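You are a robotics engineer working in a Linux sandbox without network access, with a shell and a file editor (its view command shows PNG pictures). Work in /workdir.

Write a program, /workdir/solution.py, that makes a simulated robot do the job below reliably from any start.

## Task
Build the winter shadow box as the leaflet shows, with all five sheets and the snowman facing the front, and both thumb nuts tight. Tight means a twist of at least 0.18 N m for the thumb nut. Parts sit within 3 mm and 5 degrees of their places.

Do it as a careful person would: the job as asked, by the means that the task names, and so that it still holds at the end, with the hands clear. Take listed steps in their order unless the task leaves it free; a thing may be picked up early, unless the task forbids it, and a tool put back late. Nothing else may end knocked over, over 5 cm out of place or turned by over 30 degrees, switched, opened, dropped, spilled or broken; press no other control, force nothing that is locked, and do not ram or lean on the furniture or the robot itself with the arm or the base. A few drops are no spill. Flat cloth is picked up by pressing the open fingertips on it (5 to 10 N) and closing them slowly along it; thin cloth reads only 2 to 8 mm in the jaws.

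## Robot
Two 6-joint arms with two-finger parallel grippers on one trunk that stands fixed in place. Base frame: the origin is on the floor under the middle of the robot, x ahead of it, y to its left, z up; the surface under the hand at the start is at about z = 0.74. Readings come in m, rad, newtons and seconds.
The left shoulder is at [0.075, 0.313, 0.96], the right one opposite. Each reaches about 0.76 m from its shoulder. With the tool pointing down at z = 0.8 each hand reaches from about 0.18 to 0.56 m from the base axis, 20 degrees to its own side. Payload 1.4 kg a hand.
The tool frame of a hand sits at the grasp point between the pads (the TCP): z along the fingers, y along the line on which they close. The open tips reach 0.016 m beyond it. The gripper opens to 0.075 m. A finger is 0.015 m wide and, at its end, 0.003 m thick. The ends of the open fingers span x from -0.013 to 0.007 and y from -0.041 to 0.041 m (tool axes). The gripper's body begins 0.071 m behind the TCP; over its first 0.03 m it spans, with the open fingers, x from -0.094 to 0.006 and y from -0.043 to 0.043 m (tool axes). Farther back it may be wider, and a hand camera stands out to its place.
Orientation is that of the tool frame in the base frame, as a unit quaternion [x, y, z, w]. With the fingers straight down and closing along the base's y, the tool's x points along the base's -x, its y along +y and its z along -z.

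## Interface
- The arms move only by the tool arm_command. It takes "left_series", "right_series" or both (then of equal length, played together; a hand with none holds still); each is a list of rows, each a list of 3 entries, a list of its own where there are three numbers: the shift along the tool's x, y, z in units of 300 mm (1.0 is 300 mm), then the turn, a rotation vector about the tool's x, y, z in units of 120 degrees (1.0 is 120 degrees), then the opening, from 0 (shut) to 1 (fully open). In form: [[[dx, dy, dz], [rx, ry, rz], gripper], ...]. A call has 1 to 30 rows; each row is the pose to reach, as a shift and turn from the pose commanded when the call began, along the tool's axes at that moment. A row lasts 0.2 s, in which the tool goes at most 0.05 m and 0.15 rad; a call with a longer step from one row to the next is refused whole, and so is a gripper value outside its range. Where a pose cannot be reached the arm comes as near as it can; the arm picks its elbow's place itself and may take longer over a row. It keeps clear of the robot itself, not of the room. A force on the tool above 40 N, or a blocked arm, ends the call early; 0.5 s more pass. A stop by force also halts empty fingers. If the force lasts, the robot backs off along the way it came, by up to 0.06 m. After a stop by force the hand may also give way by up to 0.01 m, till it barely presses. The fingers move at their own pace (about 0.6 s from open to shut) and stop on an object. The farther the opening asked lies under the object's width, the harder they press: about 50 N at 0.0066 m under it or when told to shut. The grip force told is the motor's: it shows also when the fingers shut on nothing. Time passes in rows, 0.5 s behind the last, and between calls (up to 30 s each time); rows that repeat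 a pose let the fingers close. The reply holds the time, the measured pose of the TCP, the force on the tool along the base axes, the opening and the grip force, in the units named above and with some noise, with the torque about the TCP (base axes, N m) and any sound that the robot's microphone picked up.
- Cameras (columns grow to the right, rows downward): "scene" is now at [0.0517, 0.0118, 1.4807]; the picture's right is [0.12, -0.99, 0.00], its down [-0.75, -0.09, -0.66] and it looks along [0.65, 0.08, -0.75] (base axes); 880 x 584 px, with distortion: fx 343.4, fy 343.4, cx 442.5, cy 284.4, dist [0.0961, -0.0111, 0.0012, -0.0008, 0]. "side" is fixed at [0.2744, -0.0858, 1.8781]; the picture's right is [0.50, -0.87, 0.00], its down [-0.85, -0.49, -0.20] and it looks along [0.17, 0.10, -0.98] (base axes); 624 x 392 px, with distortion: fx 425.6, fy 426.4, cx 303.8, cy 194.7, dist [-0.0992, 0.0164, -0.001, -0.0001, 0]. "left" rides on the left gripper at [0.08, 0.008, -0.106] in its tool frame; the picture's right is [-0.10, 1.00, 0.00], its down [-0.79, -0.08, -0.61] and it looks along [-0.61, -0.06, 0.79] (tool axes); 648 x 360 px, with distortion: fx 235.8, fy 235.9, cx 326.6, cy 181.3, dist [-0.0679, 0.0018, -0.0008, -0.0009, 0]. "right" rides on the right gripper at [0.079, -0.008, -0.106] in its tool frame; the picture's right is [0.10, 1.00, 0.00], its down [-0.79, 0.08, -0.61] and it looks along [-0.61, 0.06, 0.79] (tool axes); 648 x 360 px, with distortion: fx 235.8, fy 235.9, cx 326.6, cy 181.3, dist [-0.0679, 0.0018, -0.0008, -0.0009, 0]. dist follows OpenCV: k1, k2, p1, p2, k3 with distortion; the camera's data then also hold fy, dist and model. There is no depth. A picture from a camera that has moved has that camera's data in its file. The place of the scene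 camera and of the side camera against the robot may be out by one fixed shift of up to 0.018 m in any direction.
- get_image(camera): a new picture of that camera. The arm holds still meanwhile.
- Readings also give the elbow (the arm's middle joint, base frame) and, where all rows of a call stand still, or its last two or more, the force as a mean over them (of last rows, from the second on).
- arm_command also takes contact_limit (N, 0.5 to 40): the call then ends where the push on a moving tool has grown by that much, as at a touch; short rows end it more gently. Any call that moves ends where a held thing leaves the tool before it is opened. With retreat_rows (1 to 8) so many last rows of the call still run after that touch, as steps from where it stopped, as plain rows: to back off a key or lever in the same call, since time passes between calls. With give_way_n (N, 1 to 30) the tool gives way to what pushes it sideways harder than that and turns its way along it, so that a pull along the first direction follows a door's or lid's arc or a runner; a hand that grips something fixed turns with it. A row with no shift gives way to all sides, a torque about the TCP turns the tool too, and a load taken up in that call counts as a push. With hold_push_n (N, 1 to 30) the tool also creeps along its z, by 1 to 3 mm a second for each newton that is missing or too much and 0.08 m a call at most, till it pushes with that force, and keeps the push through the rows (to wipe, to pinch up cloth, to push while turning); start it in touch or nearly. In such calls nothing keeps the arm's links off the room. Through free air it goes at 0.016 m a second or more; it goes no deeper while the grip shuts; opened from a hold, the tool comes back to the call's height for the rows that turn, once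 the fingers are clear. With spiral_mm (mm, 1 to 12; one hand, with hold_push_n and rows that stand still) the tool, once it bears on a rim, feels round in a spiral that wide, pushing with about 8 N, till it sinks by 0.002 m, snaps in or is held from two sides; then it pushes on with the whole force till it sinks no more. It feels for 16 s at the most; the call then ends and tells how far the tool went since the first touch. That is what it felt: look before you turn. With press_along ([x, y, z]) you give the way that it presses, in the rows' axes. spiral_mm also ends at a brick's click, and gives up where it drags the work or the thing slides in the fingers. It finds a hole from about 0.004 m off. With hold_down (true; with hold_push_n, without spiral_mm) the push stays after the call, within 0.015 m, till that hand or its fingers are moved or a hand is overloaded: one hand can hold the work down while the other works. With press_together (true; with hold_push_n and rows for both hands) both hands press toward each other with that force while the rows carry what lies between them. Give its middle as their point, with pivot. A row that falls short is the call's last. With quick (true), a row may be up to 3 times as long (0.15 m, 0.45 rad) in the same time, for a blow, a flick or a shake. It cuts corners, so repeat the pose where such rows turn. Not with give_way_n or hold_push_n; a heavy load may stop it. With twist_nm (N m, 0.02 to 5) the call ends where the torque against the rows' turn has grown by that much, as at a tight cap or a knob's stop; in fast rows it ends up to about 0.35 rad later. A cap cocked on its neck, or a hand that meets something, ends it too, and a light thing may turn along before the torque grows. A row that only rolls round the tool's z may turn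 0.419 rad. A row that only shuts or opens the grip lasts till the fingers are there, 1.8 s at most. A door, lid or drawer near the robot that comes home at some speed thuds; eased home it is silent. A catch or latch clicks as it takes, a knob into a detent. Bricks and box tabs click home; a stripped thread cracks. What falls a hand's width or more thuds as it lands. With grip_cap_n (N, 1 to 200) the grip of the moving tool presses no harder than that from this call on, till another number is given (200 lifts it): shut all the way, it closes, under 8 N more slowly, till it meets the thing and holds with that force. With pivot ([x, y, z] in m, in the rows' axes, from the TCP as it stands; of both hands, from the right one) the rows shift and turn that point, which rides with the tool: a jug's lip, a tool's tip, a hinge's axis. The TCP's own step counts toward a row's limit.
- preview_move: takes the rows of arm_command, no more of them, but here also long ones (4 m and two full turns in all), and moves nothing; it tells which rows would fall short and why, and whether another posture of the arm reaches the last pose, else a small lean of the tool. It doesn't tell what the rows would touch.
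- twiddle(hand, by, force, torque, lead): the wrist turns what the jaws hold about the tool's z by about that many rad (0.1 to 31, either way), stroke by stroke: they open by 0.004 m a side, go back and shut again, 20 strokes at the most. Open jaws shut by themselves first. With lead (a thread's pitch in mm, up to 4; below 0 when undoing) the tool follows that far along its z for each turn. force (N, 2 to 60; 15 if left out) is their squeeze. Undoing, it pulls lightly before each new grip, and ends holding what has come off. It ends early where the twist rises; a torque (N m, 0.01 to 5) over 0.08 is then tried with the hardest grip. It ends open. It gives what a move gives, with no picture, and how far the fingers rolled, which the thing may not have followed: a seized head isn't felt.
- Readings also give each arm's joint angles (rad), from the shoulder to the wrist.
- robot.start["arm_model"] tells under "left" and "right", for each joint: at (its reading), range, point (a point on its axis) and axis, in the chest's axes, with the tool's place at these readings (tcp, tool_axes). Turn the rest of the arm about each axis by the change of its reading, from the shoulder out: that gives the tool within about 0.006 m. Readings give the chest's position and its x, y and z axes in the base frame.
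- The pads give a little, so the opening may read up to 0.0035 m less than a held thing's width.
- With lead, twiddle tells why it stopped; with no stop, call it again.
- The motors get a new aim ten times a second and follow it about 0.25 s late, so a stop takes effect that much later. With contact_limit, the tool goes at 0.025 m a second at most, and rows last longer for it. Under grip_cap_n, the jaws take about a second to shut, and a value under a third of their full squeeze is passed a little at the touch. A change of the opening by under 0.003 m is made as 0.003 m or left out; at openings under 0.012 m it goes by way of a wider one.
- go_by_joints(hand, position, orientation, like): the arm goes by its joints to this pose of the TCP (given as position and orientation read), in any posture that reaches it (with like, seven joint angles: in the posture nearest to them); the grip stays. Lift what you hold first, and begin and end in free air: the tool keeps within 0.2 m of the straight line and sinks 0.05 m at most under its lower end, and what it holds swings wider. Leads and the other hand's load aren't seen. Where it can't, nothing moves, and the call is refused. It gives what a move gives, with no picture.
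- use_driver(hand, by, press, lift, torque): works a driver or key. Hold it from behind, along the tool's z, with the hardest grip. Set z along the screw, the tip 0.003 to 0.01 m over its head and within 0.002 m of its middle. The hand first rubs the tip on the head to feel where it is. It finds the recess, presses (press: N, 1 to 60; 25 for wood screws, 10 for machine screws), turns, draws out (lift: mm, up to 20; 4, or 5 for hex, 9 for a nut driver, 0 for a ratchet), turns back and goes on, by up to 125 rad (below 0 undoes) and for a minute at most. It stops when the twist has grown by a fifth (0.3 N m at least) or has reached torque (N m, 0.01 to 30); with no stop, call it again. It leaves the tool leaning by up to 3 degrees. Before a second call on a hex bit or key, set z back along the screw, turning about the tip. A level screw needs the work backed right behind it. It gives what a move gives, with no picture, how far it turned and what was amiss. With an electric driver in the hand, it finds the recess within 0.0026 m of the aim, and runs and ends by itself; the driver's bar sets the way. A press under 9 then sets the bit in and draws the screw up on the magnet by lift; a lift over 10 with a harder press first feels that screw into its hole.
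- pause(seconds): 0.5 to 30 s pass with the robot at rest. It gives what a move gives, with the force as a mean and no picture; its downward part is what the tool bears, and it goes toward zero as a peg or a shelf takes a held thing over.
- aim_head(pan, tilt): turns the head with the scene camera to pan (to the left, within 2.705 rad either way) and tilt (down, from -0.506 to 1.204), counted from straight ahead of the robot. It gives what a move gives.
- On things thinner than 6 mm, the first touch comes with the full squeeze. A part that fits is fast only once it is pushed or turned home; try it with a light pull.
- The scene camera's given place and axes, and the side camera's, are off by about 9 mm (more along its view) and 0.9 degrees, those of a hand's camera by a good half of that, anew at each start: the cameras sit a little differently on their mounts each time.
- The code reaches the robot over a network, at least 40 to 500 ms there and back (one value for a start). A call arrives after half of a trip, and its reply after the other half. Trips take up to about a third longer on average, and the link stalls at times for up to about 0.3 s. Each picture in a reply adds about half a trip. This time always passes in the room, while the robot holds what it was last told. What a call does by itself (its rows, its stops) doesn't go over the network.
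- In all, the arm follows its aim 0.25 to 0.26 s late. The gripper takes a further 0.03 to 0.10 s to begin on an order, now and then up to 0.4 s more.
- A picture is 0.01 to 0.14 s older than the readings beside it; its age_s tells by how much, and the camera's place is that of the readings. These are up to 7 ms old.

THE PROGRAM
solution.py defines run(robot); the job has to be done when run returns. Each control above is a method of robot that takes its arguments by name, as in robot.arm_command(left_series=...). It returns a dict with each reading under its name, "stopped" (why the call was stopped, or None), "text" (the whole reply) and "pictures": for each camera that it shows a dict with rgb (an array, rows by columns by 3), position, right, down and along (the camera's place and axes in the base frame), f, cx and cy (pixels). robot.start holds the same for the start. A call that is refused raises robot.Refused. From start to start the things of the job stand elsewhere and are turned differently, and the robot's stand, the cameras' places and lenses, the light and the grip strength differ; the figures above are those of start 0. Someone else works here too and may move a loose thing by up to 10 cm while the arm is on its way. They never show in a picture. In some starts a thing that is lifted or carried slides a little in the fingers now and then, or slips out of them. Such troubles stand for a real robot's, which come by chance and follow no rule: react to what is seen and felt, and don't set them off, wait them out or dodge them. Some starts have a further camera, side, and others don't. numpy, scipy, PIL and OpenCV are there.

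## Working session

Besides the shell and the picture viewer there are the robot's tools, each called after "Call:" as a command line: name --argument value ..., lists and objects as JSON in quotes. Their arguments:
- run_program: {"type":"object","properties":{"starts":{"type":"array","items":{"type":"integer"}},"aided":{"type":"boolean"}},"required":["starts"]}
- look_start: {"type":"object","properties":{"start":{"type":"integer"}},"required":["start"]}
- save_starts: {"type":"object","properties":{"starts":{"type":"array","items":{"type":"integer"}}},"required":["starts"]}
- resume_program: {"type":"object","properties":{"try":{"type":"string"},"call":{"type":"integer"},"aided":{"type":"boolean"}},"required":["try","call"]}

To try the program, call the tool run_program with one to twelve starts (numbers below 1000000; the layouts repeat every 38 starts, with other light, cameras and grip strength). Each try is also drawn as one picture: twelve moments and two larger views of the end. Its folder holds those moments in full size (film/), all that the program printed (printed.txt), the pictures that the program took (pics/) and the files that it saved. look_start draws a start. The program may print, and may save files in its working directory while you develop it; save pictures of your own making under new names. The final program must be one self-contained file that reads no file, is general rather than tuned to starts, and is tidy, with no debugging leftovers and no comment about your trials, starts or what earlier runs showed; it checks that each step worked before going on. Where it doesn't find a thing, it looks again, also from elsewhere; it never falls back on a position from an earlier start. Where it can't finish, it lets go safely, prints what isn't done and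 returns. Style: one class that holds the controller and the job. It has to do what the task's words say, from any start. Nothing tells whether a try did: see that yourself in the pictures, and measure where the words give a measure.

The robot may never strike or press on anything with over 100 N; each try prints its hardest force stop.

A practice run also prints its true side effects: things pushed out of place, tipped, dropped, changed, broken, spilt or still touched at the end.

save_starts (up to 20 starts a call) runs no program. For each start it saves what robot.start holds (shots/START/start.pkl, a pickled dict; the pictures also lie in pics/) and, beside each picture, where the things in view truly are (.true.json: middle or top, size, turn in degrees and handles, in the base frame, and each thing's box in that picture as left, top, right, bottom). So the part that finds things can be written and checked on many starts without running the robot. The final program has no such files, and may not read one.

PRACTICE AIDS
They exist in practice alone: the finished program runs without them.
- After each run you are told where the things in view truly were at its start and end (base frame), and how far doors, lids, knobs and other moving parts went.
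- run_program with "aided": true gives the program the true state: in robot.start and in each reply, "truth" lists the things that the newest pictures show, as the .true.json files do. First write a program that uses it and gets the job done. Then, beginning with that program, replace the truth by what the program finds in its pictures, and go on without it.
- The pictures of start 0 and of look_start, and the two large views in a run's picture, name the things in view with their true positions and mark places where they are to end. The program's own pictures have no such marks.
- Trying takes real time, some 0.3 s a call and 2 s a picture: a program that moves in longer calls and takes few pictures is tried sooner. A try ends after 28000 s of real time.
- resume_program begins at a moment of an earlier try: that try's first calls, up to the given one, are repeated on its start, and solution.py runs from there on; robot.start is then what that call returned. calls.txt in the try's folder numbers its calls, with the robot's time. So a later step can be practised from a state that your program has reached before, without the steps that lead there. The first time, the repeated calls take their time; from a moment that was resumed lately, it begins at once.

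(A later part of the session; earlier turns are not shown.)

View /workdir/v/a.png

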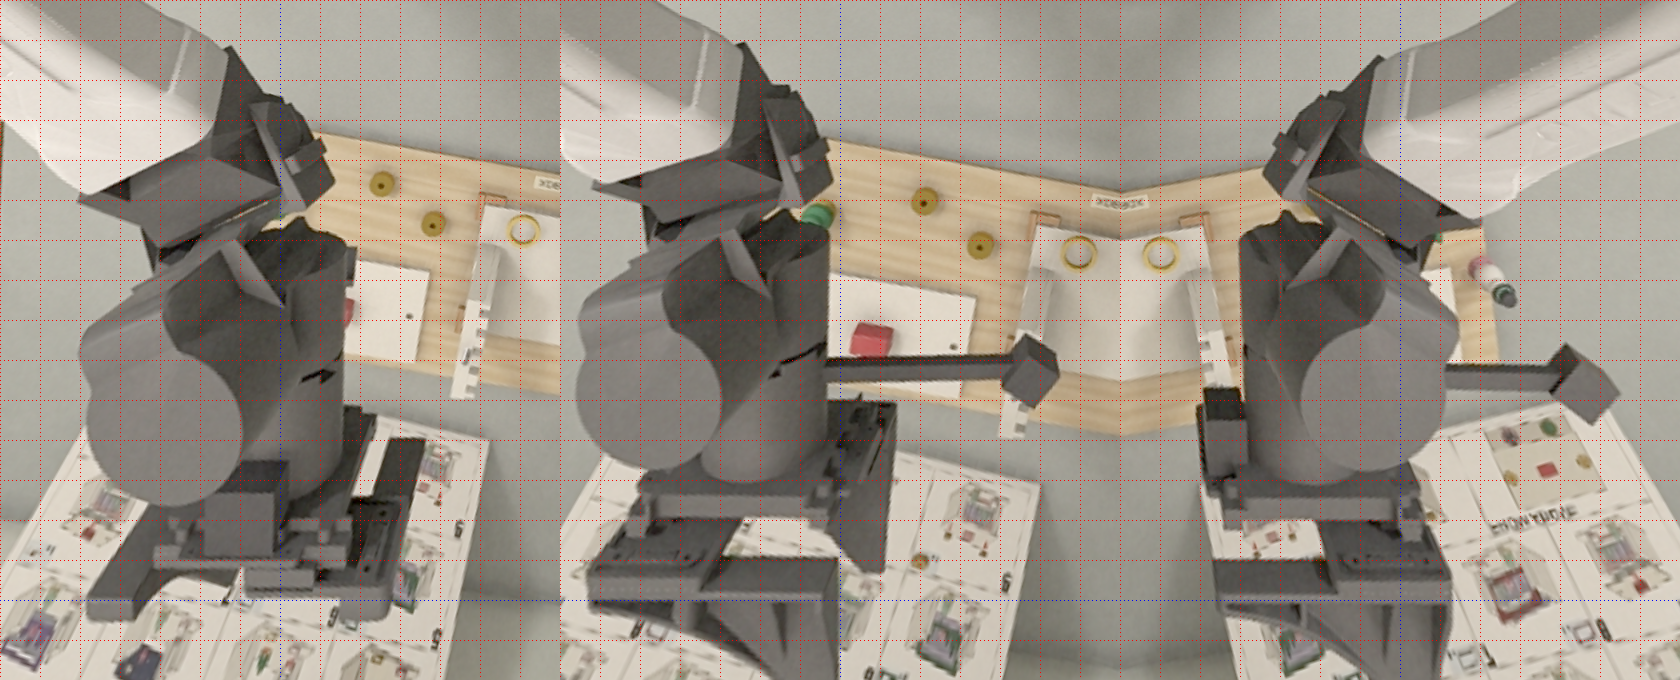

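```bash
mkdir -p /workdir/src && cd /workdir/src && cat > a_head.py <<'E'
"""Builds the winter shadow box with two soft arms, by camera and kinematics alone.

All poses are 4 x 4 matrices in the base frame. Lengths are in metres, except in tables that are scaled by MM.
"""
import itertools
import math
from types import SimpleNamespace

import cv2
import numpy as np
from scipy.spatial.transform import Rotation

MM = 1e-3
DEG = math.pi / 180


# ---------------------------------------------------------------- poses

def rotv(vector):
    return cv2.Rodrigues(np.asarray(vector, float))[0]


def logm(R):
    return Rotation.from_matrix(R).as_rotvec()


def rx(a):
    c, s = math.cos(a), math.sin(a)
    return np.array([[1, 0, 0], [0, c, -s], [0, s, c]])


def ry(a):
    c, s = math.cos(a), math.sin(a)
    return np.array([[c, 0, s], [0, 1, 0], [-s, 0, c]])


def rz(a):
    c, s = math.cos(a), math.sin(a)
    return np.array([[c, -s, 0], [s, c, 0], [0, 0, 1]])


def pose(p=(0, 0, 0), R=None):
    T = np.eye(4)
    T[:3, 3] = p
    if R is not None:
        T[:3, :3] = R
    return T


def inv(T):
    return pose(-T[:3, :3].T @ T[:3, 3], T[:3, :3].T)


def apply(T, points):
    return np.asarray(points) @ T[:3, :3].T + T[:3, 3]


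def twist(v):
    """The pose made of a shift v[:3] and a rotation vector v[3:]."""
    return pose(v[:3], rotv(v[3:]))


def untwist(T):
    return np.r_[T[:3, 3], logm(T[:3, :3])]


def shifted(T, dx=0.0, dy=0.0, dz=0.0):
    return pose((dx, dy, dz)) @ T


def heading(T, axis=0):
    return math.atan2(T[1, axis], T[0, axis])


def wrap(angle):
    return (angle + math.pi) % (2 * math.pi) - math.pi


def unit(v):
    return v / (np.linalg.norm(v, axis=-1, keepdims=True) + 1e-12)


def aim(yaw=0.0, pitch=0.0):
    """Tool axes with the camera behind the fingers as seen along yaw, the fingers leaning ahead by pitch."""
    return rz(yaw) @ ry(math.pi - pitch)


def between(A, B, step=0.02, turn=0.08):
    """Poses on the straight way from A to B, without A."""
    shift, spin = B[:3, 3] - A[:3, 3], logm(A[:3, :3].T @ B[:3, :3])
    n = max(1, math.ceil(np.linalg.norm(shift) / step), math.ceil(np.linalg.norm(spin) / turn))
    return [pose(A[:3, 3] + shift * k / n, A[:3, :3] @ rotv(spin * k / n)) for k in range(1, n + 1)]


# ---------------------------------------------------------------- the arms

SIDE = {"left": 1.0, "right": -1.0}
OTHER = {"left": "right", "right": "left"}
SHOULDER = np.array([0.06, 0.3, 0.96])
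OUTSET, UPPER, FORE, ELBOW_SET, LINK, HAND, CRANK = 0.0204, 0.264, 0.2523, 0.2402, 0.0739, 0.1663, 0.0445
Q_LOW = np.array([-2.58, -1.53, 0.30, -1.535, 0.04, -2.059])
Q_HIGH = np.array([3.0, 2.059, 3.05, 1.535, 3.10, 2.059])
LAG_UP = np.array([7, 20, 12, 12, 11, 10]) * 1e-3
LAG_DOWN = np.array([7, 25, 16, 12, 11, 10]) * 1e-3
JAW = 0.075


def skeleton(hand, q):
    """The tool pose, and a point on each joint's axis with that axis."""
    s = SIDE[hand]
    base = rz(-s * q[0])
    slopes = q[1], q[1] + q[2] - ELBOW_SET, q[1] + q[2] + q[3]
    points = [SHOULDER * [1, s, 1]]
    points.append(points[0] + OUTSET * base[:, 0])
    for length, slope in zip((UPPER, FORE, LINK), slopes):
        points.append(points[-1] + length * (base @ [math.sin(slope), 0, math.cos(slope)]))
    points.append(points[-1])
    wrist = base @ ry(slopes[2])
    R = wrist @ rx(-s * (q[4] - math.pi / 2)) @ rz(-s * q[5])
    axes = [-s * base[:, 2], base[:, 1], base[:, 1], base[:, 1], -s * wrist[:, 0], -s * R[:, 2]]
    return pose(points[-1] + R @ [CRANK, 0, HAND], R), np.array(points), np.array(axes)


def forward(hand, q):
    return skeleton(hand, q)[0]


def inverse(hand, T):
    """Joint angles for a tool pose; out of reach, the elbow's angle comes out beyond its range."""
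    s, R = SIDE[hand], T[:3, :3]
    w = T[:3, 3] - R @ [CRANK, 0, HAND] - SHOULDER * [1, s, 1]
    swing = math.atan2(w[1], w[0])
    M = rz(-swing) @ R
    slope = math.atan2(-M[0, 2], -M[2, 2]) + math.pi
    r, z = math.hypot(w[0], w[1]) - OUTSET - LINK * math.sin(slope), w[2] - LINK * math.cos(slope)
    c = (r * r + z * z - UPPER ** 2 - FORE ** 2) / (2 * UPPER * FORE)
    bend = math.acos(max(-1.0, min(1.0, c)))
    lift = math.atan2(r, z) - math.atan2(FORE * math.sin(bend), UPPER + FORE * math.cos(bend))
    elbow = bend + ELBOW_SET - max(0.0, c - 1.0)
    return np.array([-s * swing, lift, elbow, slope - lift - elbow,
                     math.pi / 2 + s * math.asin(max(-1.0, min(1.0, M[1, 2]))), -s * math.atan2(M[1, 0], M[1, 1])])


def slack(q):
    """How far the joint nearest to the end of its range is from that end."""
    return float(min((q - Q_LOW).min(), (Q_HIGH - q).min()))


def hand_blocks(hand, opening):
    """The hand as blocks of eight corners each, in the tool frame."""
    def block(near, far):
        return np.array([(x, y, z) for z, xs, ys in (near, far) for x in xs for y in ys], float) * MM

    half, side = opening / MM / 2, 8 * SIDE[hand]
    levels = [(16, -9, 2.6), (-10, -31, 7.5), (-40, -58, 20), (-55, -94, 26), (-72, -94, 26)]
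    blocks = []
    for s in (1, -1):
        cuts = [(z, (x, 6), (s * half, s * (half + thick))) for z, x, thick in levels]
        blocks += [block(a, b) for a, b in zip(cuts, cuts[1:])]
    for z0, z1, xs, ys in ((-60, -101, (-94, 6), (-43, 43)), (-101, -200, (-78, -11), (-33, 33)),
                           (-108, -120, (-11, 75), (side - 6, side + 6)),
                           (-99, -133, (72, 105), (side - 13, side + 13))):
        blocks.append(block((z0, xs, ys), (z1, xs, ys)))
    return blocks


def spread(block, gap=0.012):
    """Points that cover the faces of a block."""
    cube = block.reshape(2, 2, 2, 3)
    counts = [math.ceil(np.linalg.norm(np.diff(cube, axis=k), axis=-1).max() / gap) + 1 for k in range(3)]
    blends = [np.c_[1 - t, t] for t in (np.linspace(0, 1, n) for n in counts)]
    points = np.einsum("ai,bj,ck,ijkx->abcx", *blends, cube)
    outside = np.ones(counts, bool)
    outside[1:-1, 1:-1, 1:-1] = False
    return points[outside]

E
cat > b_model.py <<'E'

# ---------------------------------------------------------------- the kit
# The box frame has its origin on the table under the middle of the shadow box, x to its back and y to its left.
# An outline is an array of rows: a point, the edge's direction there, and the way it must face to be seen.
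# A solid is a box given as (pose, low corner, high corner).

BOARD_LOW, BOARD_HIGH = np.array([-116, -360, 0]) * MM, np.array([144, 360, 9]) * MM
BOARD_TOP, FLOOR_TOP, WALL_TOP, STUD_TOP = 9 * MM, 21 * MM, 123 * MM, 140.5 * MM
WALL_MIDDLE, WALL_FRONT = 75.7 * MM, -32 * MM
STUDS = np.array([[20, 80], [20, -80]]) * MM
RINGS = {"snowman": np.array([-54, 40]) * MM, "fir": np.array([-54, -45]) * MM}
SLOTS = {"night sky": 60 * MM, "village": 40 * MM, "fir wood": 20 * MM, "snowdrift": 0.0, "front arch": -20 * MM}
RAILS_X, RAILS_Y = (np.arange(5) * 45 - 76) * MM, 235 * MM
SHEET = np.array([4, 140, 100]) * MM


def solid(low, high, T=None, scale=MM):
    return np.eye(4) if T is None else T, np.minimum(low, high) * scale, np.maximum(low, high) * scale


def moved_solids(T, solids):
    return [(T @ frame, low, high) for frame, low, high in solids]


def moved(T, outline):
    return np.hstack([apply(T, outline[:, :3]), outline[:, 3:6] @ T[:3, :3].T, outline[:, 6:] @ T[:3, :3].T])


def line(a, b, count, facing=(0, 0, 0), scale=MM):
    a, b = np.array(a) * scale, np.array(b) * scale
    points = a + (b - a) * ((np.arange(count) + 0.5) / count)[:, None]
    return np.hstack([points, np.tile(np.r_[unit(b - a), facing], (count, 1))])


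def circle(centre, radius, count, facing=0):
    a = np.arange(count) * 2 * math.pi / count
    out = np.c_[np.cos(a), np.sin(a), 0 * a]
    return np.hstack([np.array(centre) + radius * out, np.cross([0, 0, 1], out), facing * out])


def frame_model():
    """Outline and solids of the shadow box's frame."""
    edges = [line((-74, -90, 21), (-74, 90, 21), 24), line((73.5, -60, 21), (73.5, 60, 21), 16)]
    solids = [solid((-74, -90, 9), (74, 90, 21))]
    for s in (1, -1):
        solids += [solid((-32, s * 73.5, 21), (72, s * 87, 123)), solid((-31, s * 64.5, 21), (71, s * 73.5, 122.5))]
        edges += [line((-74, s * 90, 21), (-40, s * 90, 21), 5), line((-32, s * 87, 123), (72, s * 87, 123), 20)]
        for x, tooth in ((-32, -31), (72, 71)):
            edges += [line((x, s * 87, 21), (x, s * 87, 123), 18), line((x, s * 74, 123), (x, s * 87, 123), 3),
                      line((tooth, s * 64.5, 21), (tooth, s * 64.5, 111), 14)]
        for x in (slot / MM for slot in SLOTS.values()):
            edges.append(line((x - 3, s * 73.5, 123), (x + 3, s * 73.5, 123), 2))
            for e in (1, -1):
                edges += [line((x + e * 2.17, s * 64.5, 24), (x + e * 2.17, s * 64.5, 105), 10, (0, -s, 0)),
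                          line((x + e * 4.2, s * 66.5, 123), (x + e * 4.2, s * 71.5, 123), 2)]
            if x < 50:
                edges.append(line((x + 6.2, s * 64.5, 123), (x + 13.8, s * 64.5, 123), 3))
    for x, y in RINGS.values():
        edges += [circle((x, y, 22 * MM), 17.4 * MM, 24), circle((x, y, 22 * MM), 13.5 * MM, 20)]
    return np.vstack(edges), solids


def board_model():
    """Outline and solids of the board with its rails."""
    edges = [line((x, -360, 9), (x, 360, 9), 60) for x in (-115.8, 143.6)]
    edges += [line((-116, y, 9), (144, y, 9), 24) for y in (-360, 360)]
    solids = [solid(BOARD_LOW, BOARD_HIGH, scale=1)]
    for x in RAILS_X / MM:
        edges += [line((x - 8.3, 175, z), (x - 8.3, 295, z), 10) for z in (9, 22)]
        solids.append(solid((x - 8.3, 174.5, 9), (x + 8.3, 295.5, 22)))
    return np.vstack(edges), solids


FRAME_OUTLINE, FRAME_SOLIDS = frame_model()
BOARD_OUTLINE, BOARD_SOLIDS = board_model()


def finger_outline(opening):
    """The fingers' outline as their own hand's camera sees it."""
    edges = []
    for s in (1, -1):
        def at(x, thick, z):
            return np.array([x, s * (opening / MM / 2 + thick), z])

        tip, heel = at(5.6, 2.56, 15.8), at(-8.1, 0, 16)
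        kink = at(5.07, 7.49, -10)
        for a, b, count in ((tip, kink, 12), (kink, at(5.55, 23.65, -50), 16), (heel, at(-46.6, 1.83, -30), 14),
                            (at(6, 0, 16), heel, 5), (tip, at(5.6, 0, 15.8), 3)):
            edges.append(line(a + 0.18 * (b - a), b - 0.12 * (b - a), count))
    return np.vstack(edges)

E
cat > c_vision.py <<'E'

# ---------------------------------------------------------------- pictures

def make_view(picture):
    left, _, right = np.linalg.svd(np.array([picture["right"], picture["down"], picture["along"]], float).T)
    rgb = np.asarray(picture["rgb"])
    return SimpleNamespace(
        rgb=rgb, soft=cv2.GaussianBlur(np.sqrt(rgb.astype(np.float32) + 12), (0, 0), 0.6),
        pose=pose(picture["position"], left @ right), size=np.array(rgb.shape[1::-1]),
        focus=np.array([picture["f"], picture.get("fy", picture["f"])]),
        centre=np.array([picture["cx"], picture["cy"]]), dist=picture.get("dist", [0] * 5),
        covered=np.zeros(rgb.shape[:2], np.uint8))


def to_pixels(view, seen):
    """Pixels of points that are given in the camera's axes."""
    depth = np.maximum(seen[..., 2], 1e-3)
    x, y = np.clip(seen[..., 0] / depth, -2, 2), np.clip(seen[..., 1] / depth, -2, 2)
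    k1, k2, p1, p2, k3 = view.dist
    r2 = np.minimum(x * x + y * y, 4.2)
    k = 1 + r2 * (k1 + r2 * (k2 + r2 * k3))
    return np.stack([x * k + 2 * p1 * x * y + p2 * (r2 + 2 * x * x),
                     y * k + p1 * (r2 + 2 * y * y) + 2 * p2 * x * y], -1) * view.focus + view.centre


def project(view, points):
    return to_pixels(view, apply(inv(view.pose), points))


def rays(view, pixels):
    """Base-frame directions through the pixels."""
    pixels = np.asarray(pixels, float)
    seen = np.concatenate([(pixels - view.centre) / view.focus, np.ones_like(pixels[..., :1])], -1)
    for _ in range(20):
        seen[..., :2] += (pixels - to_pixels(view, seen)) / view.focus
    return unit(seen @ view.pose[:3, :3].T)


def at_height(view, pixels, z):
    way = rays(view, pixels)
    return view.pose[:3, 3] + way * (z - view.pose[2, 3]) / np.minimum(way[..., 2:], -1e-3)


def lookup(view, image, pixels):
    """Nearest-pixel values of a map; zero outside the picture."""
    index = np.rint(pixels).astype(int)
    inside = ((index >= 0) & (index < view.size)).all(-1)
    index = np.clip(index, 0, view.size - 1)
    return image[index[..., 1], index[..., 0]] * inside


def in_sight(view, points, solids=()):
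    """Which points lie in the picture, hidden neither by the robot nor by one of the solids."""
    seen = apply(inv(view.pose), points)
    pixels = to_pixels(view, seen)
    good = (seen[:, 2] > 0.02) & (np.abs(seen[:, :2]) < 1.8 * seen[:, 2:]).all(1)
    good &= ((pixels > 3) & (pixels < view.size - 4)).all(1) & (lookup(view, view.covered, pixels) == 0)
    for frame, low, high in solids:
        back = inv(frame)
        start = apply(back, points)
        way = apply(back, view.pose[:3, 3]) - start + 1e-12
        a, b = (low + 3e-4 - start) / way, (high - 3e-4 - start) / way
        enter, leave = np.minimum(a, b).max(1), np.maximum(a, b).min(1)
        good &= ~((enter < leave) & (leave > 0) & (enter < 1))
    return good


def cover(view, points, margin):
    """Marks the convex body with these corners as blocking the view."""
    seen = apply(inv(view.pose), points)
    seen = seen[seen[:, 2] > 0.005]
    if len(seen) > 2:
        hull = cv2.convexHull(np.rint(to_pixels(view, seen)).astype(np.int32))
        cv2.fillConvexPoly(view.covered, hull, 1)
        cv2.polylines(view.covered, [hull], True, 1, 2 * margin)


def visible(view, outline, solids):
    """The rows of an outline that show, with their pixels and the edges' normals in the picture."""
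    facing = ((view.pose[:3, 3] - outline[:, :3]) * outline[:, 6:]).sum(1) >= 0
    outline = outline[facing & in_sight(view, outline[:, :3], solids)]
    pixels = project(view, outline[:, :3])
    along = unit(project(view, outline[:, :3] + 1e-3 * outline[:, 3:6]) - pixels)
    return outline[:, :3], pixels, along[:, ::-1] * [1, -1]


def probe(view, pixels, normals, reach):
    """Distance along each normal to the likeliest edge within reach, and the weight that edge deserves."""
    steps = np.arange(-reach - 1, reach + 1.01, 0.5)
    profile = 0
    for aside in (-1, 0, 1):
        at = (pixels + aside * normals[:, ::-1] * [1, -1])[:, None] + normals[:, None] * steps[:, None]
        profile = profile + cv2.remap(view.soft, at.astype(np.float32), None, cv2.INTER_LINEAR,
                                      borderMode=cv2.BORDER_REPLICATE) / 3
    slope = np.linalg.norm(profile[:, 2:] - profile[:, :-2], axis=-1)
    before, middle, after, steps = slope[:, :-2], slope[:, 1:-1], slope[:, 2:], steps[2:-2]
    merit = ((middle > before) & (middle >= after)) * np.minimum(middle, 0.8) * np.exp(-1.4 * (steps / reach) ** 2)
    best = np.arange(len(pixels)), merit.argmax(1)
    bend = np.minimum(before[best] - 2 * middle[best] + after[best], -1e-6)
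    offsets = steps[best[1]] + np.clip(0.25 * (before[best] - after[best]) / bend, -0.5, 0.5)
    return offsets, np.clip((middle[best] - 0.08) / 0.25, 0, 1) * (merit[best] > 0)


def fit_pose(views, outline_of, start, spread_of_start, solids=(), own=(), reaches=(6, 4, 3, 2, 2)):
    """Fits a rigid thing to the edges in some views.

    outline_of(eye) gives its outline for a viewpoint in its own frame, own are its solids, and spread_of_start
    tells how far it may be from the start pose along and about its own axes.
    """
    T, prior = start, np.diag(1 / np.square(spread_of_start))
    found = SimpleNamespace(pose=start, match=0.0, count=0, information=np.zeros((6, 6)))
    for reach in reaches:
        rows = []
        for view in views:
            outline = moved(T, outline_of(apply(inv(T), view.pose[:3, 3])))
            points, pixels, normals = visible(view, outline, list(solids) + moved_solids(T, own))
            if len(points):
                pull = np.stack([((project(view, points + 1e-5 * axis) - pixels) * normals).sum(1) / 1e-5
                                 for axis in T[:3, :3].T], 1)
                rows.append(np.c_[pull, np.cross(apply(inv(T), points), pull), *probe(view, pixels, normals, reach)])
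        if not rows:
            return found
        rows = np.vstack(rows)
        J, offsets, strength = rows[:, :6], rows[:, 6], rows[:, 7]
        step, home = np.zeros(6), untwist(inv(T) @ start)
        for _ in range(6):
            miss = offsets - J @ step
            weights = strength / (1 + (4 * miss / reach) ** 2) ** 2
            information = J.T @ (J * weights[:, None])
            step = np.linalg.solve(information + prior, J.T @ (weights * offsets) + prior @ home)
        T = T @ twist(step)
        found = SimpleNamespace(pose=T, match=float(np.mean((np.abs(miss) < 0.8) & (strength > 0.1))),
                                count=len(J), information=information)
    return found


def edge_maps(view):
    """For eight directions of the normal, how much each pixel stands out as an edge."""
    soft = cv2.GaussianBlur(view.soft, (0, 0), 0.8)
    gx, gy = cv2.Sobel(soft, -1, 1, 0) / 8, cv2.Sobel(soft, -1, 0, 1) / 8
    maps = []
    for a in np.arange(8) * math.pi / 8:
        c, s = np.float32(math.cos(a)), np.float32(math.sin(a))
        edge = np.linalg.norm(gx * c + gy * s, axis=2) - 1.5 * np.linalg.norm(gy * c - gx * s, axis=2)
        edge = cv2.dilate(np.clip(edge, 0, 0.3) * (view.covered == 0), np.ones((3, 3), np.uint8))
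        maps.append(cv2.GaussianBlur(edge, (0, 0), 1.5) - 0.7 * cv2.GaussianBlur(edge, (0, 0), 8))
    return np.array(maps)


def edge_scores(view, maps, seen, normals):
    """The mean edge merit of each of several placings of the same outline points, given in the camera's axes."""
    bins = np.rint(np.arctan2(normals[:, 1], normals[:, 0]) * 8 / math.pi).astype(int) % 8
    pixels = to_pixels(view, seen)
    return sum(lookup(view, maps[k], pixels[:, bins == k]).sum(1) for k in range(8)) / max(1, len(bins))


def swing_onto(view, outline, solids, span=0.15):
    """Turns the view's camera by up to span so that a known outline falls best on the picture's edges."""
    points, _, normals = visible(view, outline, solids)
    across = np.arange(-span, span + 1e-6, 0.013)
    turns = Rotation.from_rotvec(list(itertools.product(across, across, np.linspace(-0.7, 0.7, 9) * span)))
    seen = np.einsum("nj,kji->kni", apply(inv(view.pose), points[::2]), turns.as_matrix())
    best = edge_scores(view, edge_maps(view), seen, normals[::2]).argmax()
    view.pose = view.pose @ pose(R=turns[int(best)].as_matrix())

E
cd .. && cat > lib.py <<'E'
import glob
for _f in sorted(glob.glob('/workdir/src/[a-d]_*.py')): exec(compile(open(_f).read(),_f,'exec'))
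import pickle,time
from common import grid,save,start,truth
np.set_printoptions(precision=2,suppress=True,linewidth=200)
def tcp_of(rd,h): return pose(rd[h+'_position'],Rotation.from_quat(rd[h+'_orientation']).as_matrix())
def draw(v,pts,s=3,col=(255,0,0),im=None):
    if im is None: im=cv2.resize(v.rgb,None,fx=s,fy=s,interpolation=cv2.INTER_CUBIC)
    for u in project(v,pts): cv2.circle(im,tuple(((u+.5)*s-.5).round().astype(int).tolist()),1,col,-1)
    return im
E
cat > t9.py <<'E'
from lib import *
out={}
OUT=np.vstack([FRAME_OUTLINE,BOARD_OUTLINE]); SOL=FRAME_SOLIDS+BOARD_SOLIDS+[solid((x-2,165,9),(x+2,305,109)) for x in RAILS_X/MM]
ims=[]
for run,fy in(('010_start19',.038),('010_start7',.138),('008_start19',.038),('008_start2',-.012)):
    st,rec,log=pickle.load(open(f'runs/{run}/rec.pkl','rb')); F=pose([.513,fy,.74])
    for h in SIDE:
        R=[r for r in rec if r[1]==h]; v=make_view(R[0][2]['pictures'][h]); T=tcp_of(R[0][3],h)
        f=fit_pose([v],lambda e:finger_outline(.075),T,[.005]*3+[.02]*3,reaches=(14,10,7,5,3,2,2)); X=inv(f.pose)@v.pose; res=[]; q0=None
        for tag,cam,r,rd in R:
            T=tcp_of(rd,h); q=inverse(h,T)
            if tag in('frame','rack'):
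                v=make_view(r['pictures'][h]); v.pose=T@X
                for b in hand_blocks(h,.075)[:9]: cover(v,apply(T,spread(b)),3)
                swing_onto(v,moved(F,OUT),moved_solids(F,SOL))
                g=fit_pose([v],lambda e:OUT,F,[.02]*3+[.08]*3,own=SOL,reaches=(8,6,4,3,2,2))
                v.pose=F@inv(g.pose)@v.pose; res.append((q,np.sign(q-q0),v.pose,g.match,g.count,g.information))
                if len(res)==3: im=draw(v,visible(v,moved(F,OUT),moved_solids(F,SOL))[0],1); im[v.covered>0]//=2; ims.append(im[::-1,::-1])
            q0=q
        print(run,h,round(f.match,2),np.array([r[3] for r in res])); out[run,h]=X,F,res
pickle.dump(out,open('sights.pkl','wb')); save('a',grid(ims[:6],3))
E
time python t9.py
```

```text
010_start19 left 1.0 [0.9  0.92 0.83 0.93 0.82 0.87 0.88 0.91 0.96 0.92 0.91 0.82 0.87 0.93 0.94 0.93 0.72 0.93 0.89 0.9  0.8  0.8  0.93 0.91]
010_start19 right 1.0 [0.85 0.69 0.82 0.83 0.93 0.8  0.9  0.83 0.93 0.92 0.91 0.61 0.9  0.9  0.92 0.78 0.79 0.83 0.89 0.78 0.84 0.91 0.9  0.9 ]
010_start7 left 0.96 [0.9  0.92 0.81 0.95 0.77 0.88 0.84 0.92 0.88 0.94 0.9  0.89 0.8  0.85 0.89 0.96 0.88 0.71 0.93 0.88 0.9  0.82 0.79 0.8 ]
010_start7 right 0.97 [0.79 0.77 0.55 0.89 0.87 0.91 0.85 0.88 0.86 0.87 0.74 0.52 0.81 0.77 0.83 0.84 0.82 0.9  0.84 0.9  0.81 0.83 0.74 0.85]
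008_start19 left 1.0 [0.89 0.9  0.91 0.93 0.94 0.9  0.92 0.91 0.93 0.94 0.88 0.92 0.91 0.92 0.9  0.93 0.78 0.89 0.87 0.88 0.96 0.88 0.88 0.85 0.85 0.98]
008_start19 right 1.0 [0.89 0.91 0.89 0.69 0.92 0.92 0.65 0.86 0.89 0.92 0.82 0.91 0.92 0.91 0.88 0.89 0.74 0.92 0.81 0.9  0.91 0.91]
008_start2 left 0.99 [0.84 0.87 0.9  0.86 0.89 0.87 0.92 0.87 0.92 0.85 0.89 0.87 0.9  0.92 0.77 0.89 0.92 0.89 0.89 0.89 0.9  0.88 0.88 0.83 0.53 0.92]
008_start2 right 0.55 [0.88 0.76 0.87 0.9  0.91 0.81 0.87 0.91 0.89 0.88 0.87 0.59 0.9  0.81 0.89 0.88 0.89 0.93 0.88 0.85 0.91 0.86]
real	1m53.006s
user	1m9.078s
sys	0m5.727s
```

View /workdir/v/a.png

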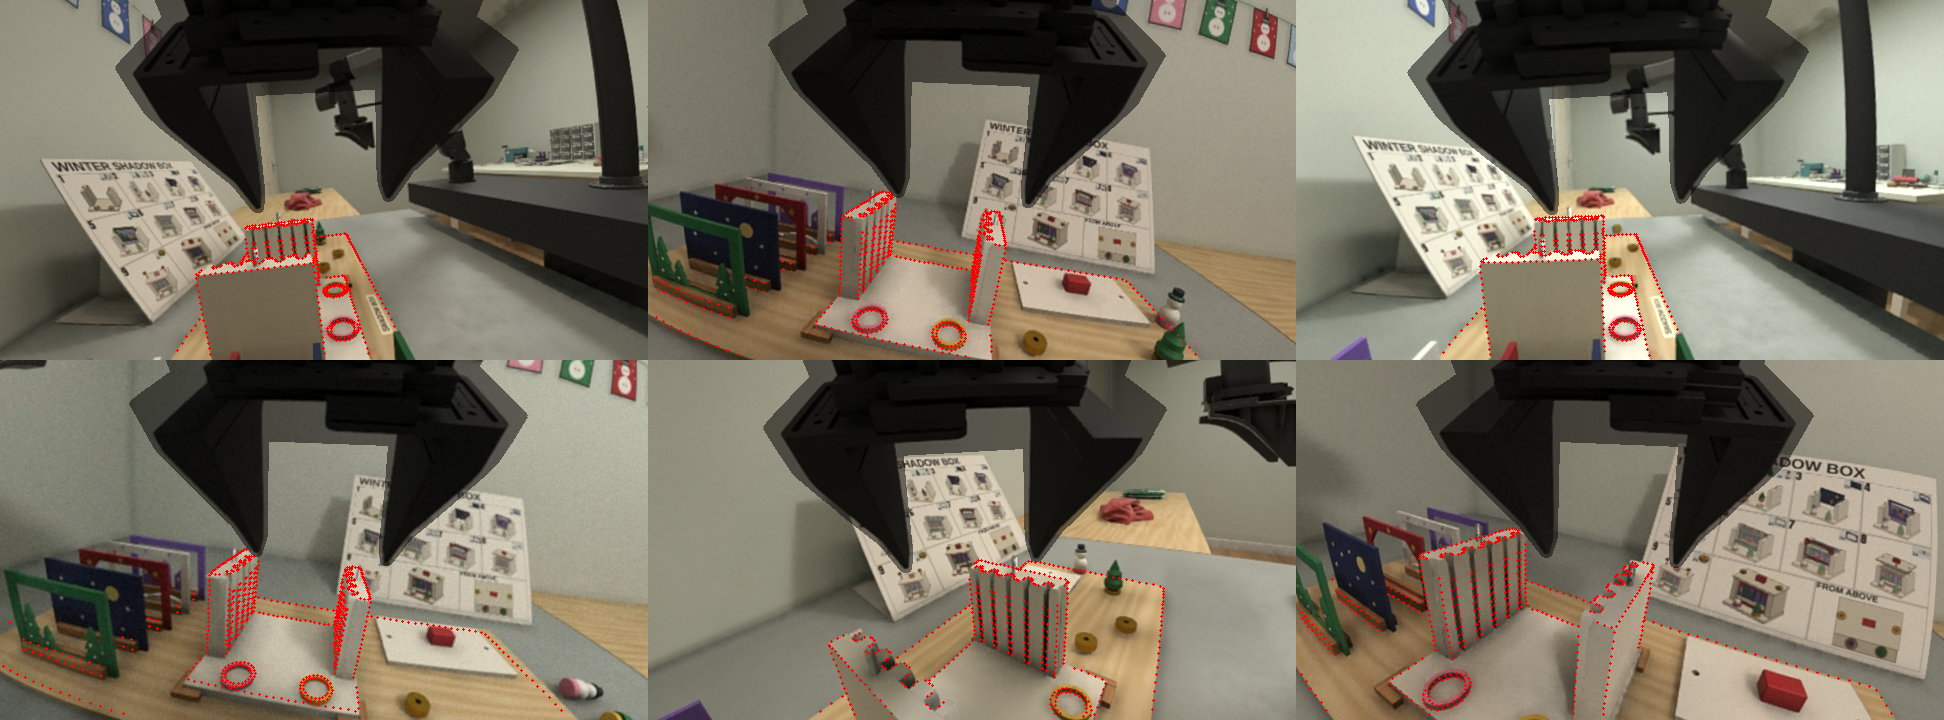

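```bash
cd /workdir && cat > t10.py <<'E'
from lib import *
from scipy.optimize import least_squares
S=pickle.load(open('sights.pkl','rb'))
def grav(h,q):
    T,P,A=skeleton(h,q); m=[((P[1]+P[2])/2,1.2,1),((P[2]+P[3])/2,1.0,2),(P[4],.4,3),(apply(T,[-.0445,0,-.1]),.7,5)]
    return np.array([sum(np.cross(c-P[j],[0,0,-9.8*w])@A[j] for c,w,k in m if k>=j) for j in range(6)])
def d(A,B): return np.r_[(A[:3,3]-B[:3,3])*1000,logm(A[:3,:3]@B[:3,:3].T)*200]
for key,(X,F,res) in S.items():
    h=key[1]; res=[r for r in res if r[3]>.8]
    if key[0][:3]=='008': continue
    tau=[grav(h,r[0]) for r in res]
    for nm,use in(('const',[]),('sag',[1]),('sag+play',[1,2]),('sag+gain',[1,3]),('all',[1,2,3])):
        def m(x): return [forward(h,r[0]+x[:6]+(1 in use)*x[12:18]*t+(2 in use)*x[18:24]*r[1]+(3 in use)*x[24:30]*(r[0]-[.5,.7,1.1,.9,1.5,0]))@X@twist(x[6:12]) for r,t in zip(res,tau)]
        r=least_squares(lambda x:np.r_[np.concatenate([d(a,b[2]) for a,b in zip(m(x),res)]),x*np.r_[[10]*6,[500]*3,[150]*3,[30]*18]],np.zeros(30),loss='soft_l1')
        e=r.fun[:-30].reshape(-1,6); print(key,nm.ljust(9),np.sqrt((e**2).mean(0))*[1,1,1,5,5,5],*[(a*1000).round(0).astype(int) for k,a in enumerate(r.x.reshape(5,6)) if k<2 or k-1 in use])
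print(np.array(tau).mean(0),np.array(tau).std(0))
E
time python t10.py
```

```text
('010_start19', 'left') const     [0.5  0.94 1.8  2.9  2.26 4.16] [ 10 -17  22 -24  13 -12] [-1  0 -2 -5  2  4]
('010_start19', 'left') sag       [0.59 1.06 1.12 3.32 1.92 4.19] [ 10 -31  40 -27  14 -12] [-1 -1 -2 -5  1  3] [ 0  2 -5 13 -2  0]
('010_start19', 'left') sag+play  [0.59 0.99 1.1  3.43 2.1  3.61] [ 10 -27  46 -27  14 -12] [-1 -1 -2 -5  2  3] [ 0  1 -6 13  6  0] [-1  1  0  0  1  0]
('010_start19', 'left') sag+gain  [0.5  0.84 1.1  2.97 1.88 4.27] [ 10 -58  38 -24  14 -12] [-1  0 -1 -5  1  3] [ 0  4 -2  5 -5  0] [  9 -20  -9 -11   1   3]
('010_start19', 'left') all       [0.55 0.62 1.02 2.93 2.06 3.65] [ 10 -50  40 -23  14 -12] [-1 -1 -1 -4  1  2] [ 0  3 -3  4 -4  0] [-2  1  1  1  0  0] [ 15 -18 -11 -13   3   2]
('010_start19', 'right') const     [1.39 1.62 3.27 2.2  2.14 3.45] [  0  40 -48  81  47 -22] [-3  3  4 -2  2  5]
('010_start19', 'right') sag       [1.31 1.52 1.38 3.39 4.76 3.3 ] [   0   64 -206   88   48  -22] [-2  4  3  5  3  7] [  0  -3  37 -33 -42   0]
('010_start19', 'right') sag+play  [1.12 1.32 1.34 3.58 4.75 2.66] [  -1   68 -203   88   48  -23] [-2  4  2  3  3  6] [  0  -3  36 -34 -27   0] [-3  0  0  0  0 -1]
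('010_start19', 'right') sag+gain  [1.19 1.3  1.09 3.66 5.48 3.69] [   1   73 -185   73   46  -23] [-2  3  0  5  3  5] [  0  -3  29  -1 -10   0] [-17   9  19  31   8  -7]
('010_start19', 'right') all       [1.04 1.12 1.03 3.59 5.34 2.9 ] [   0   74 -181   73   46  -23] [-2  3  0  5  3  6] [  0  -3  28  -1 -12   0] [-3 -1 -1  0  0  0] [-8 13 21 32  8 -6]
('010_start7', 'left') const     [1.87 1.81 2.66 2.85 2.23 3.96] [  5  28 -31  48  24 -11] [ 2  2  0 -2 -2 -4]
('010_start7', 'left') sag       [1.26 1.76 1.36 2.03 3.1  4.23] [   4   36 -213   60   25  -11] [ 1  2  0  0 -4 -6] [  0   0  41 -32 -28   0]
('010_start7', 'left') sag+play  [1.12 1.26 1.01 2.01 3.39 3.16] [   3   36 -204   59   25  -11] [ 1  1 -1 -1 -4 -5] [  0   0  38 -27 -28   0] [-4 -1  2  1 -1 -2]
('010_start7', 'left') sag+gain  [0.98 1.04 0.96 1.98 3.59 5.  ] [  -1   36 -160   50   23  -12] [ 1  1 -2  1 -3 -4] [ 0  1 24 -7 -7  0] [-22   2  22  28   7  -5]
('010_start7', 'left') all       [0.87 0.76 0.87 1.9  3.49 3.66] [   1   21 -159   54   23  -12] [ 1  0 -1  1 -3 -4] [ 0  3 23 -8 -3  0] [-3 -2 -1  0  0 -1] [-10  -2  27  27   9  -3]
('010_start7', 'right') const     [1.16 1.24 2.45 1.98 2.18 3.02] [-18  28 -11  47  -5 -41] [-2  6  2 -1  1  3]
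('010_start7', 'right') sag       [1.1  1.19 1.61 2.8  2.67 3.12] [ -18   41 -114   59   -4  -41] [-2  5  1  2  2  4] [  0  -1  22 -22 -23   0]
('010_start7', 'right') sag+play  [0.87 1.14 1.37 2.8  2.61 2.55] [-18  42 -81  55  -3 -41] [-2  6  0  1  2  4] [  0  -1  15 -19 -11   0] [-2 -2 -1  0  1 -1]
('010_start7', 'right') sag+gain  [0.96 1.02 1.65 2.41 2.12 3.12] [ -14   36 -108   44   -4  -41] [-2  5  0  0  2  4] [ 0  0 18  8 -3  0] [-14  -2  14  28   1  -4]
('010_start7', 'right') all       [0.79 0.92 1.48 2.51 2.11 2.47] [-16  40 -84  44  -3 -41] [-2  5 -1  1  2  4] [ 0  0 12  9 -2  0] [-2 -2 -1 -1  0  0] [-8  6 18 30  1 -4]
[ 0.    8.42  4.42  0.55 -0.    0.  ] [0.   1.39 0.18 0.14 0.12 0.  ]
real	0m35.250s
user	0m20.594s
sys	0m0.297s
```

```bash
cd /workdir && cat > t10.py <<'E'
from lib import *
from scipy.optimize import least_squares
S=pickle.load(open('sights.pkl','rb'))
def d(A,B): return np.r_[(A[:3,3]-B[:3,3])*1000,logm(A[:3,:3]@B[:3,:3].T)*200]
for key,(X,F,res) in S.items():
    h=key[1]; res=[r for r in res if r[3]>.8]; Sh=pose(SHOULDER*[1,SIDE[h],1])
    if key[0][:3]=='008': continue
    for nm,use in(('shift',[1]),('base',[1,4]),('base+play',[1,4,2]),('all',[1,2,3,4])):
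        def m(x): return [Sh@twist(x[12:18]*np.repeat([1,4 in use],3))@inv(Sh)@forward(h,r[0]+x[:6]+(2 in use)*x[18:24]*r[1]+(3 in use)*x[24:30]*(r[0]-[.5,.7,1.1,.9,1.5,0]))@X@twist(x[6:12]) for r in res]
        r=least_squares(lambda x:np.r_[np.concatenate([d(a,b[2]) for a,b in zip(m(x),res)]),x*np.r_[[10]*6,[500]*3,[150]*3,[30]*18]],np.zeros(30),loss='soft_l1',max_nfev=15)
        e=r.fun[:-30].reshape(-1,6); print(key,nm.ljust(9),np.sqrt((e**2).mean(0))*[1,1,1,5,5,5],*[(a*1000).round(0).astype(int) for k,a in enumerate(r.x.reshape(5,6)) if k<2 or k-1 in use])
E
time python t10.py
```

```text
('010_start19', 'left') shift     [0.57 0.66 1.08 2.77 1.62 4.2 ] [  3  -3  13 -32  14 -20] [ 0  0 -1 -4  0  0] [-6 -1  3  0  0  0]
('010_start19', 'left') base      [0.5  0.62 0.47 1.37 1.34 3.78] [  1   9  14 -34   3 -16] [ 0  1 -1 -2 -1 -1] [ -6   1   2   4 -16   0]
('010_start19', 'left') base+play [0.37 0.28 0.36 1.07 1.38 2.04] [ -1  15   8 -33   2 -19] [ 0  0 -2 -2 -2 -2] [ -7   0   3   4 -18   0] [-3 -1  0  0  0  1]
('010_start19', 'left') all       [0.27 0.26 0.35 1.13 1.44 1.7 ] [ -1  16   4 -26   1 -18] [ 0  0 -1 -2 -2 -1] [ -6   0   1   4 -20   0] [-3 -1  0  0  0  1] [ 2  8  4 -1 -2 -1]
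('010_start19', 'right') shift     [0.59 0.77 0.68 1.6  1.63 3.56] [  9   1  11  64  46 -10] [ 0 -1 -1 -3  0 -1] [16  4  2  0  0  0]
('010_start19', 'right') base      [0.59 0.7  0.59 1.51 1.53 3.43] [  7   6  11  61  42 -10] [ 0 -1  0 -2  1  0] [16  3  3 -2 -5  1]
('010_start19', 'right') base+play [0.23 0.28 0.22 1.63 1.44 1.21] [ 6 11  7 60 40 -9] [ 1 -1 -1 -1  1  0] [15  3  3 -2 -8  1] [-3 -2 -1  0  0  0]
('010_start19', 'right') all       [0.21 0.26 0.22 1.56 1.29 1.16] [ 6  5 10 64 41 -9] [ 1 -1 -1 -2  1  0] [16  3  2 -3 -6  1] [-3 -2 -1  0  0  0] [ 5  1 -3 -4  1  2]
('010_start7', 'left') shift     [0.74 0.85 0.76 2.27 2.35 4.01] [ 5 -3  3 47 24 -9] [ 0  1 -2 -3 -3 -3] [11 -2 -2  0  0  0]
('010_start7', 'left') base      [0.73 0.76 0.56 1.4  1.54 3.54] [ 4  8  5 45 16 -7] [ 0  1 -2 -2 -4 -4] [ 11  -1  -2   5 -14   0]
('010_start7', 'left') base+play [0.53 0.38 0.32 1.34 1.39 1.97] [ 3 12  0 46 15 -8] [ 1  1 -2 -2 -4 -4] [ 10  -2  -3   5 -15   0] [-3 -1 -1  0 -1  0]
('010_start7', 'left') all       [0.38 0.4  0.24 1.34 1.53 1.7 ] [ 3 14  0 55 15 -8] [ 1  0 -2 -3 -4 -4] [ 12  -2  -4   4 -21   0] [-3 -2 -1  0 -1  0] [ 4  7  0 -6 -5  1]
('010_start7', 'right') shift     [0.94 0.73 1.67 1.66 1.86 3.02] [-10   3   2  61  -5 -32] [ 1  0  0 -3  0 -1] [11  3 -3  0  0  0]
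('010_start7', 'right') base      [0.96 0.74 0.93 1.3  1.82 2.34] [-12  -3   2  62 -17 -28] [ 0  0 -1 -5  1  0] [ 12   2  -2 -16  -5  -1]
('010_start7', 'right') base+play [0.43 0.6  0.5  1.24 1.86 1.18] [-10  12  -1  54 -18 -26] [ 1  0 -1 -3  0 -1] [ 12   0   0 -12  -9  -1] [-3 -2  0  0  0 -1]
('010_start7', 'right') all       [0.52 0.74 0.45 1.45 1.88 1.57] [ -4  13  15  28 -17 -18] [ 0  0 -2  0  4 -6] [ 10  -2   7 -14  -5  -4] [-3 -2  0  0  0 -1] [-4 -8 -4  3  6 -5]
real	0m28.127s
user	0m17.418s
sys	0m0.163s
```

```bash
cd /workdir && cat >> src/b_model.py <<'E'

def turned_model(profile):
    """A solid of revolution about z from (radius, height, colour of the way to the next point) triples."""
    rim = np.array([row[:2] for row in profile], float) * MM
    run = np.diff(rim, axis=0)
    heights = np.arange(rim[0, 1] + 0.5 * MM, rim[-1, 1], 1.5 * MM)
    return SimpleNamespace(rim=rim, normals=unit(run[:, ::-1] * [1, -1]), colours=[row[2] for row in profile[:-1]],
                           discs=np.c_[np.interp(heights, rim[:, 1], rim[:, 0]), heights])


def behind_discs(model, points, eye):
    way = (eye - points)[:, None]
    along = (model.discs[:, 1] - points[:, 2:]) / (way[..., 2] + 1e-9)
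    radius = np.linalg.norm(points[:, None, :2] + along[..., None] * way[..., :2], axis=-1)
    return ((along > 0) & (radius < model.discs[:, 0] - 0.35 * MM)).any(1)


def turned_outline(model, eye):
    """The contour of a solid of revolution and its colour borders, as seen from eye."""
    bearing, out = math.atan2(eye[1], eye[0]), math.hypot(eye[0], eye[1])
    rows = [np.zeros((0, 9))]
    for k, (a, b, (nr, nz)) in enumerate(zip(model.rim, model.rim[1:], model.normals)):
        cosine = (nr * a[0] - nz * (eye[2] - a[1])) / (nr * out + 1e-12)
        if abs(cosine) < 1:
            for angle in (bearing + math.acos(cosine), bearing - math.acos(cosine)):
                ends = [rz(angle) @ [r, 0, z] for r, z in (a, b)]
                rows.append(line(*ends, max(1, round(np.linalg.norm(b - a) / (2 * MM))), scale=1))
        if k:
            ring = circle((0, 0, a[1]), a[0], max(6, round(a[0] / (0.4 * MM))))
            radial = (ring[:, :2] @ eye[:2]) / max(a[0], 1e-6) - a[0]
            lit = [n[0] * radial + n[1] * (eye[2] - a[1]) > 0 for n in model.normals[k - 1:k + 1]]
            rows.append(ring[(lit[0] | lit[1]) if model.colours[k - 1] != model.colours[k] else lit[0] != lit[1]])
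    rows = np.vstack(rows)
    return rows[~behind_discs(model, rows[:, :3], eye)]


def ball(centre, radius, low, high, colour):
    angles = np.linspace(math.asin((low - centre) / radius), math.asin((high - centre) / radius), 9)[:-1]
    return [(radius * math.cos(a), centre + radius * math.sin(a), colour) for a in angles]

E
cat > t11.py <<'E'
from lib import *
S=pickle.load(open('sights.pkl','rb'))
OUT=np.vstack([FRAME_OUTLINE,BOARD_OUTLINE]); ims=[]
for run in('008_start19','008_start2'):
    st,rec,log=pickle.load(open(f'runs/{run}/rec.pkl','rb'))
    for i,(tag,cam,r,rd) in enumerate(rec):
        if i<59 or cam=='scene': continue
        v=make_view(r['pictures'][cam])
        for t in r['truth']:
            if 'figure' in t['name']:
                c=np.array(t['centre']); d=np.linalg.norm(c-v.pose[:3,3]); u=project(v,c)
                if d<.16 and 40<u[0]<600 and 30<u[1]<200 and (('snow' in tag)==('snow' in t['name'])):
                    print(run,i,t['name'],c,t['yaw'],t['tilt'],round(d,3))
                    ims.append(cv2.resize(cv2.getRectSubPix(v.rgb,(150,150),tuple(map(float,u))),None,fx=3.2,fy=3.2,interpolation=cv2.INTER_CUBIC)[::-1,::-1])
save('a',grid(ims,4))
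E
python t11.py
```

```text
008_start19 68 wooden fir figure [ 0.45 -0.21  0.76] -171.0 101 0.155
008_start2 61 wooden fir figure [ 0.49 -0.22  0.78] -143.0 0 0.14
008_start2 64 wooden snowman figure [ 0.41 -0.15  0.78] 6.0 0 0.152
008_start2 65 wooden snowman figure [ 0.41 -0.15  0.78] 6.0 0 0.151
008_start2 66 wooden snowman figure [ 0.41 -0.15  0.78] 6.0 0 0.153
008_start2 69 wooden fir figure [ 0.49 -0.22  0.78] -143.0 0 0.151
008_start2 70 wooden fir figure [ 0.49 -0.22  0.78] -143.0 0 0.149
```

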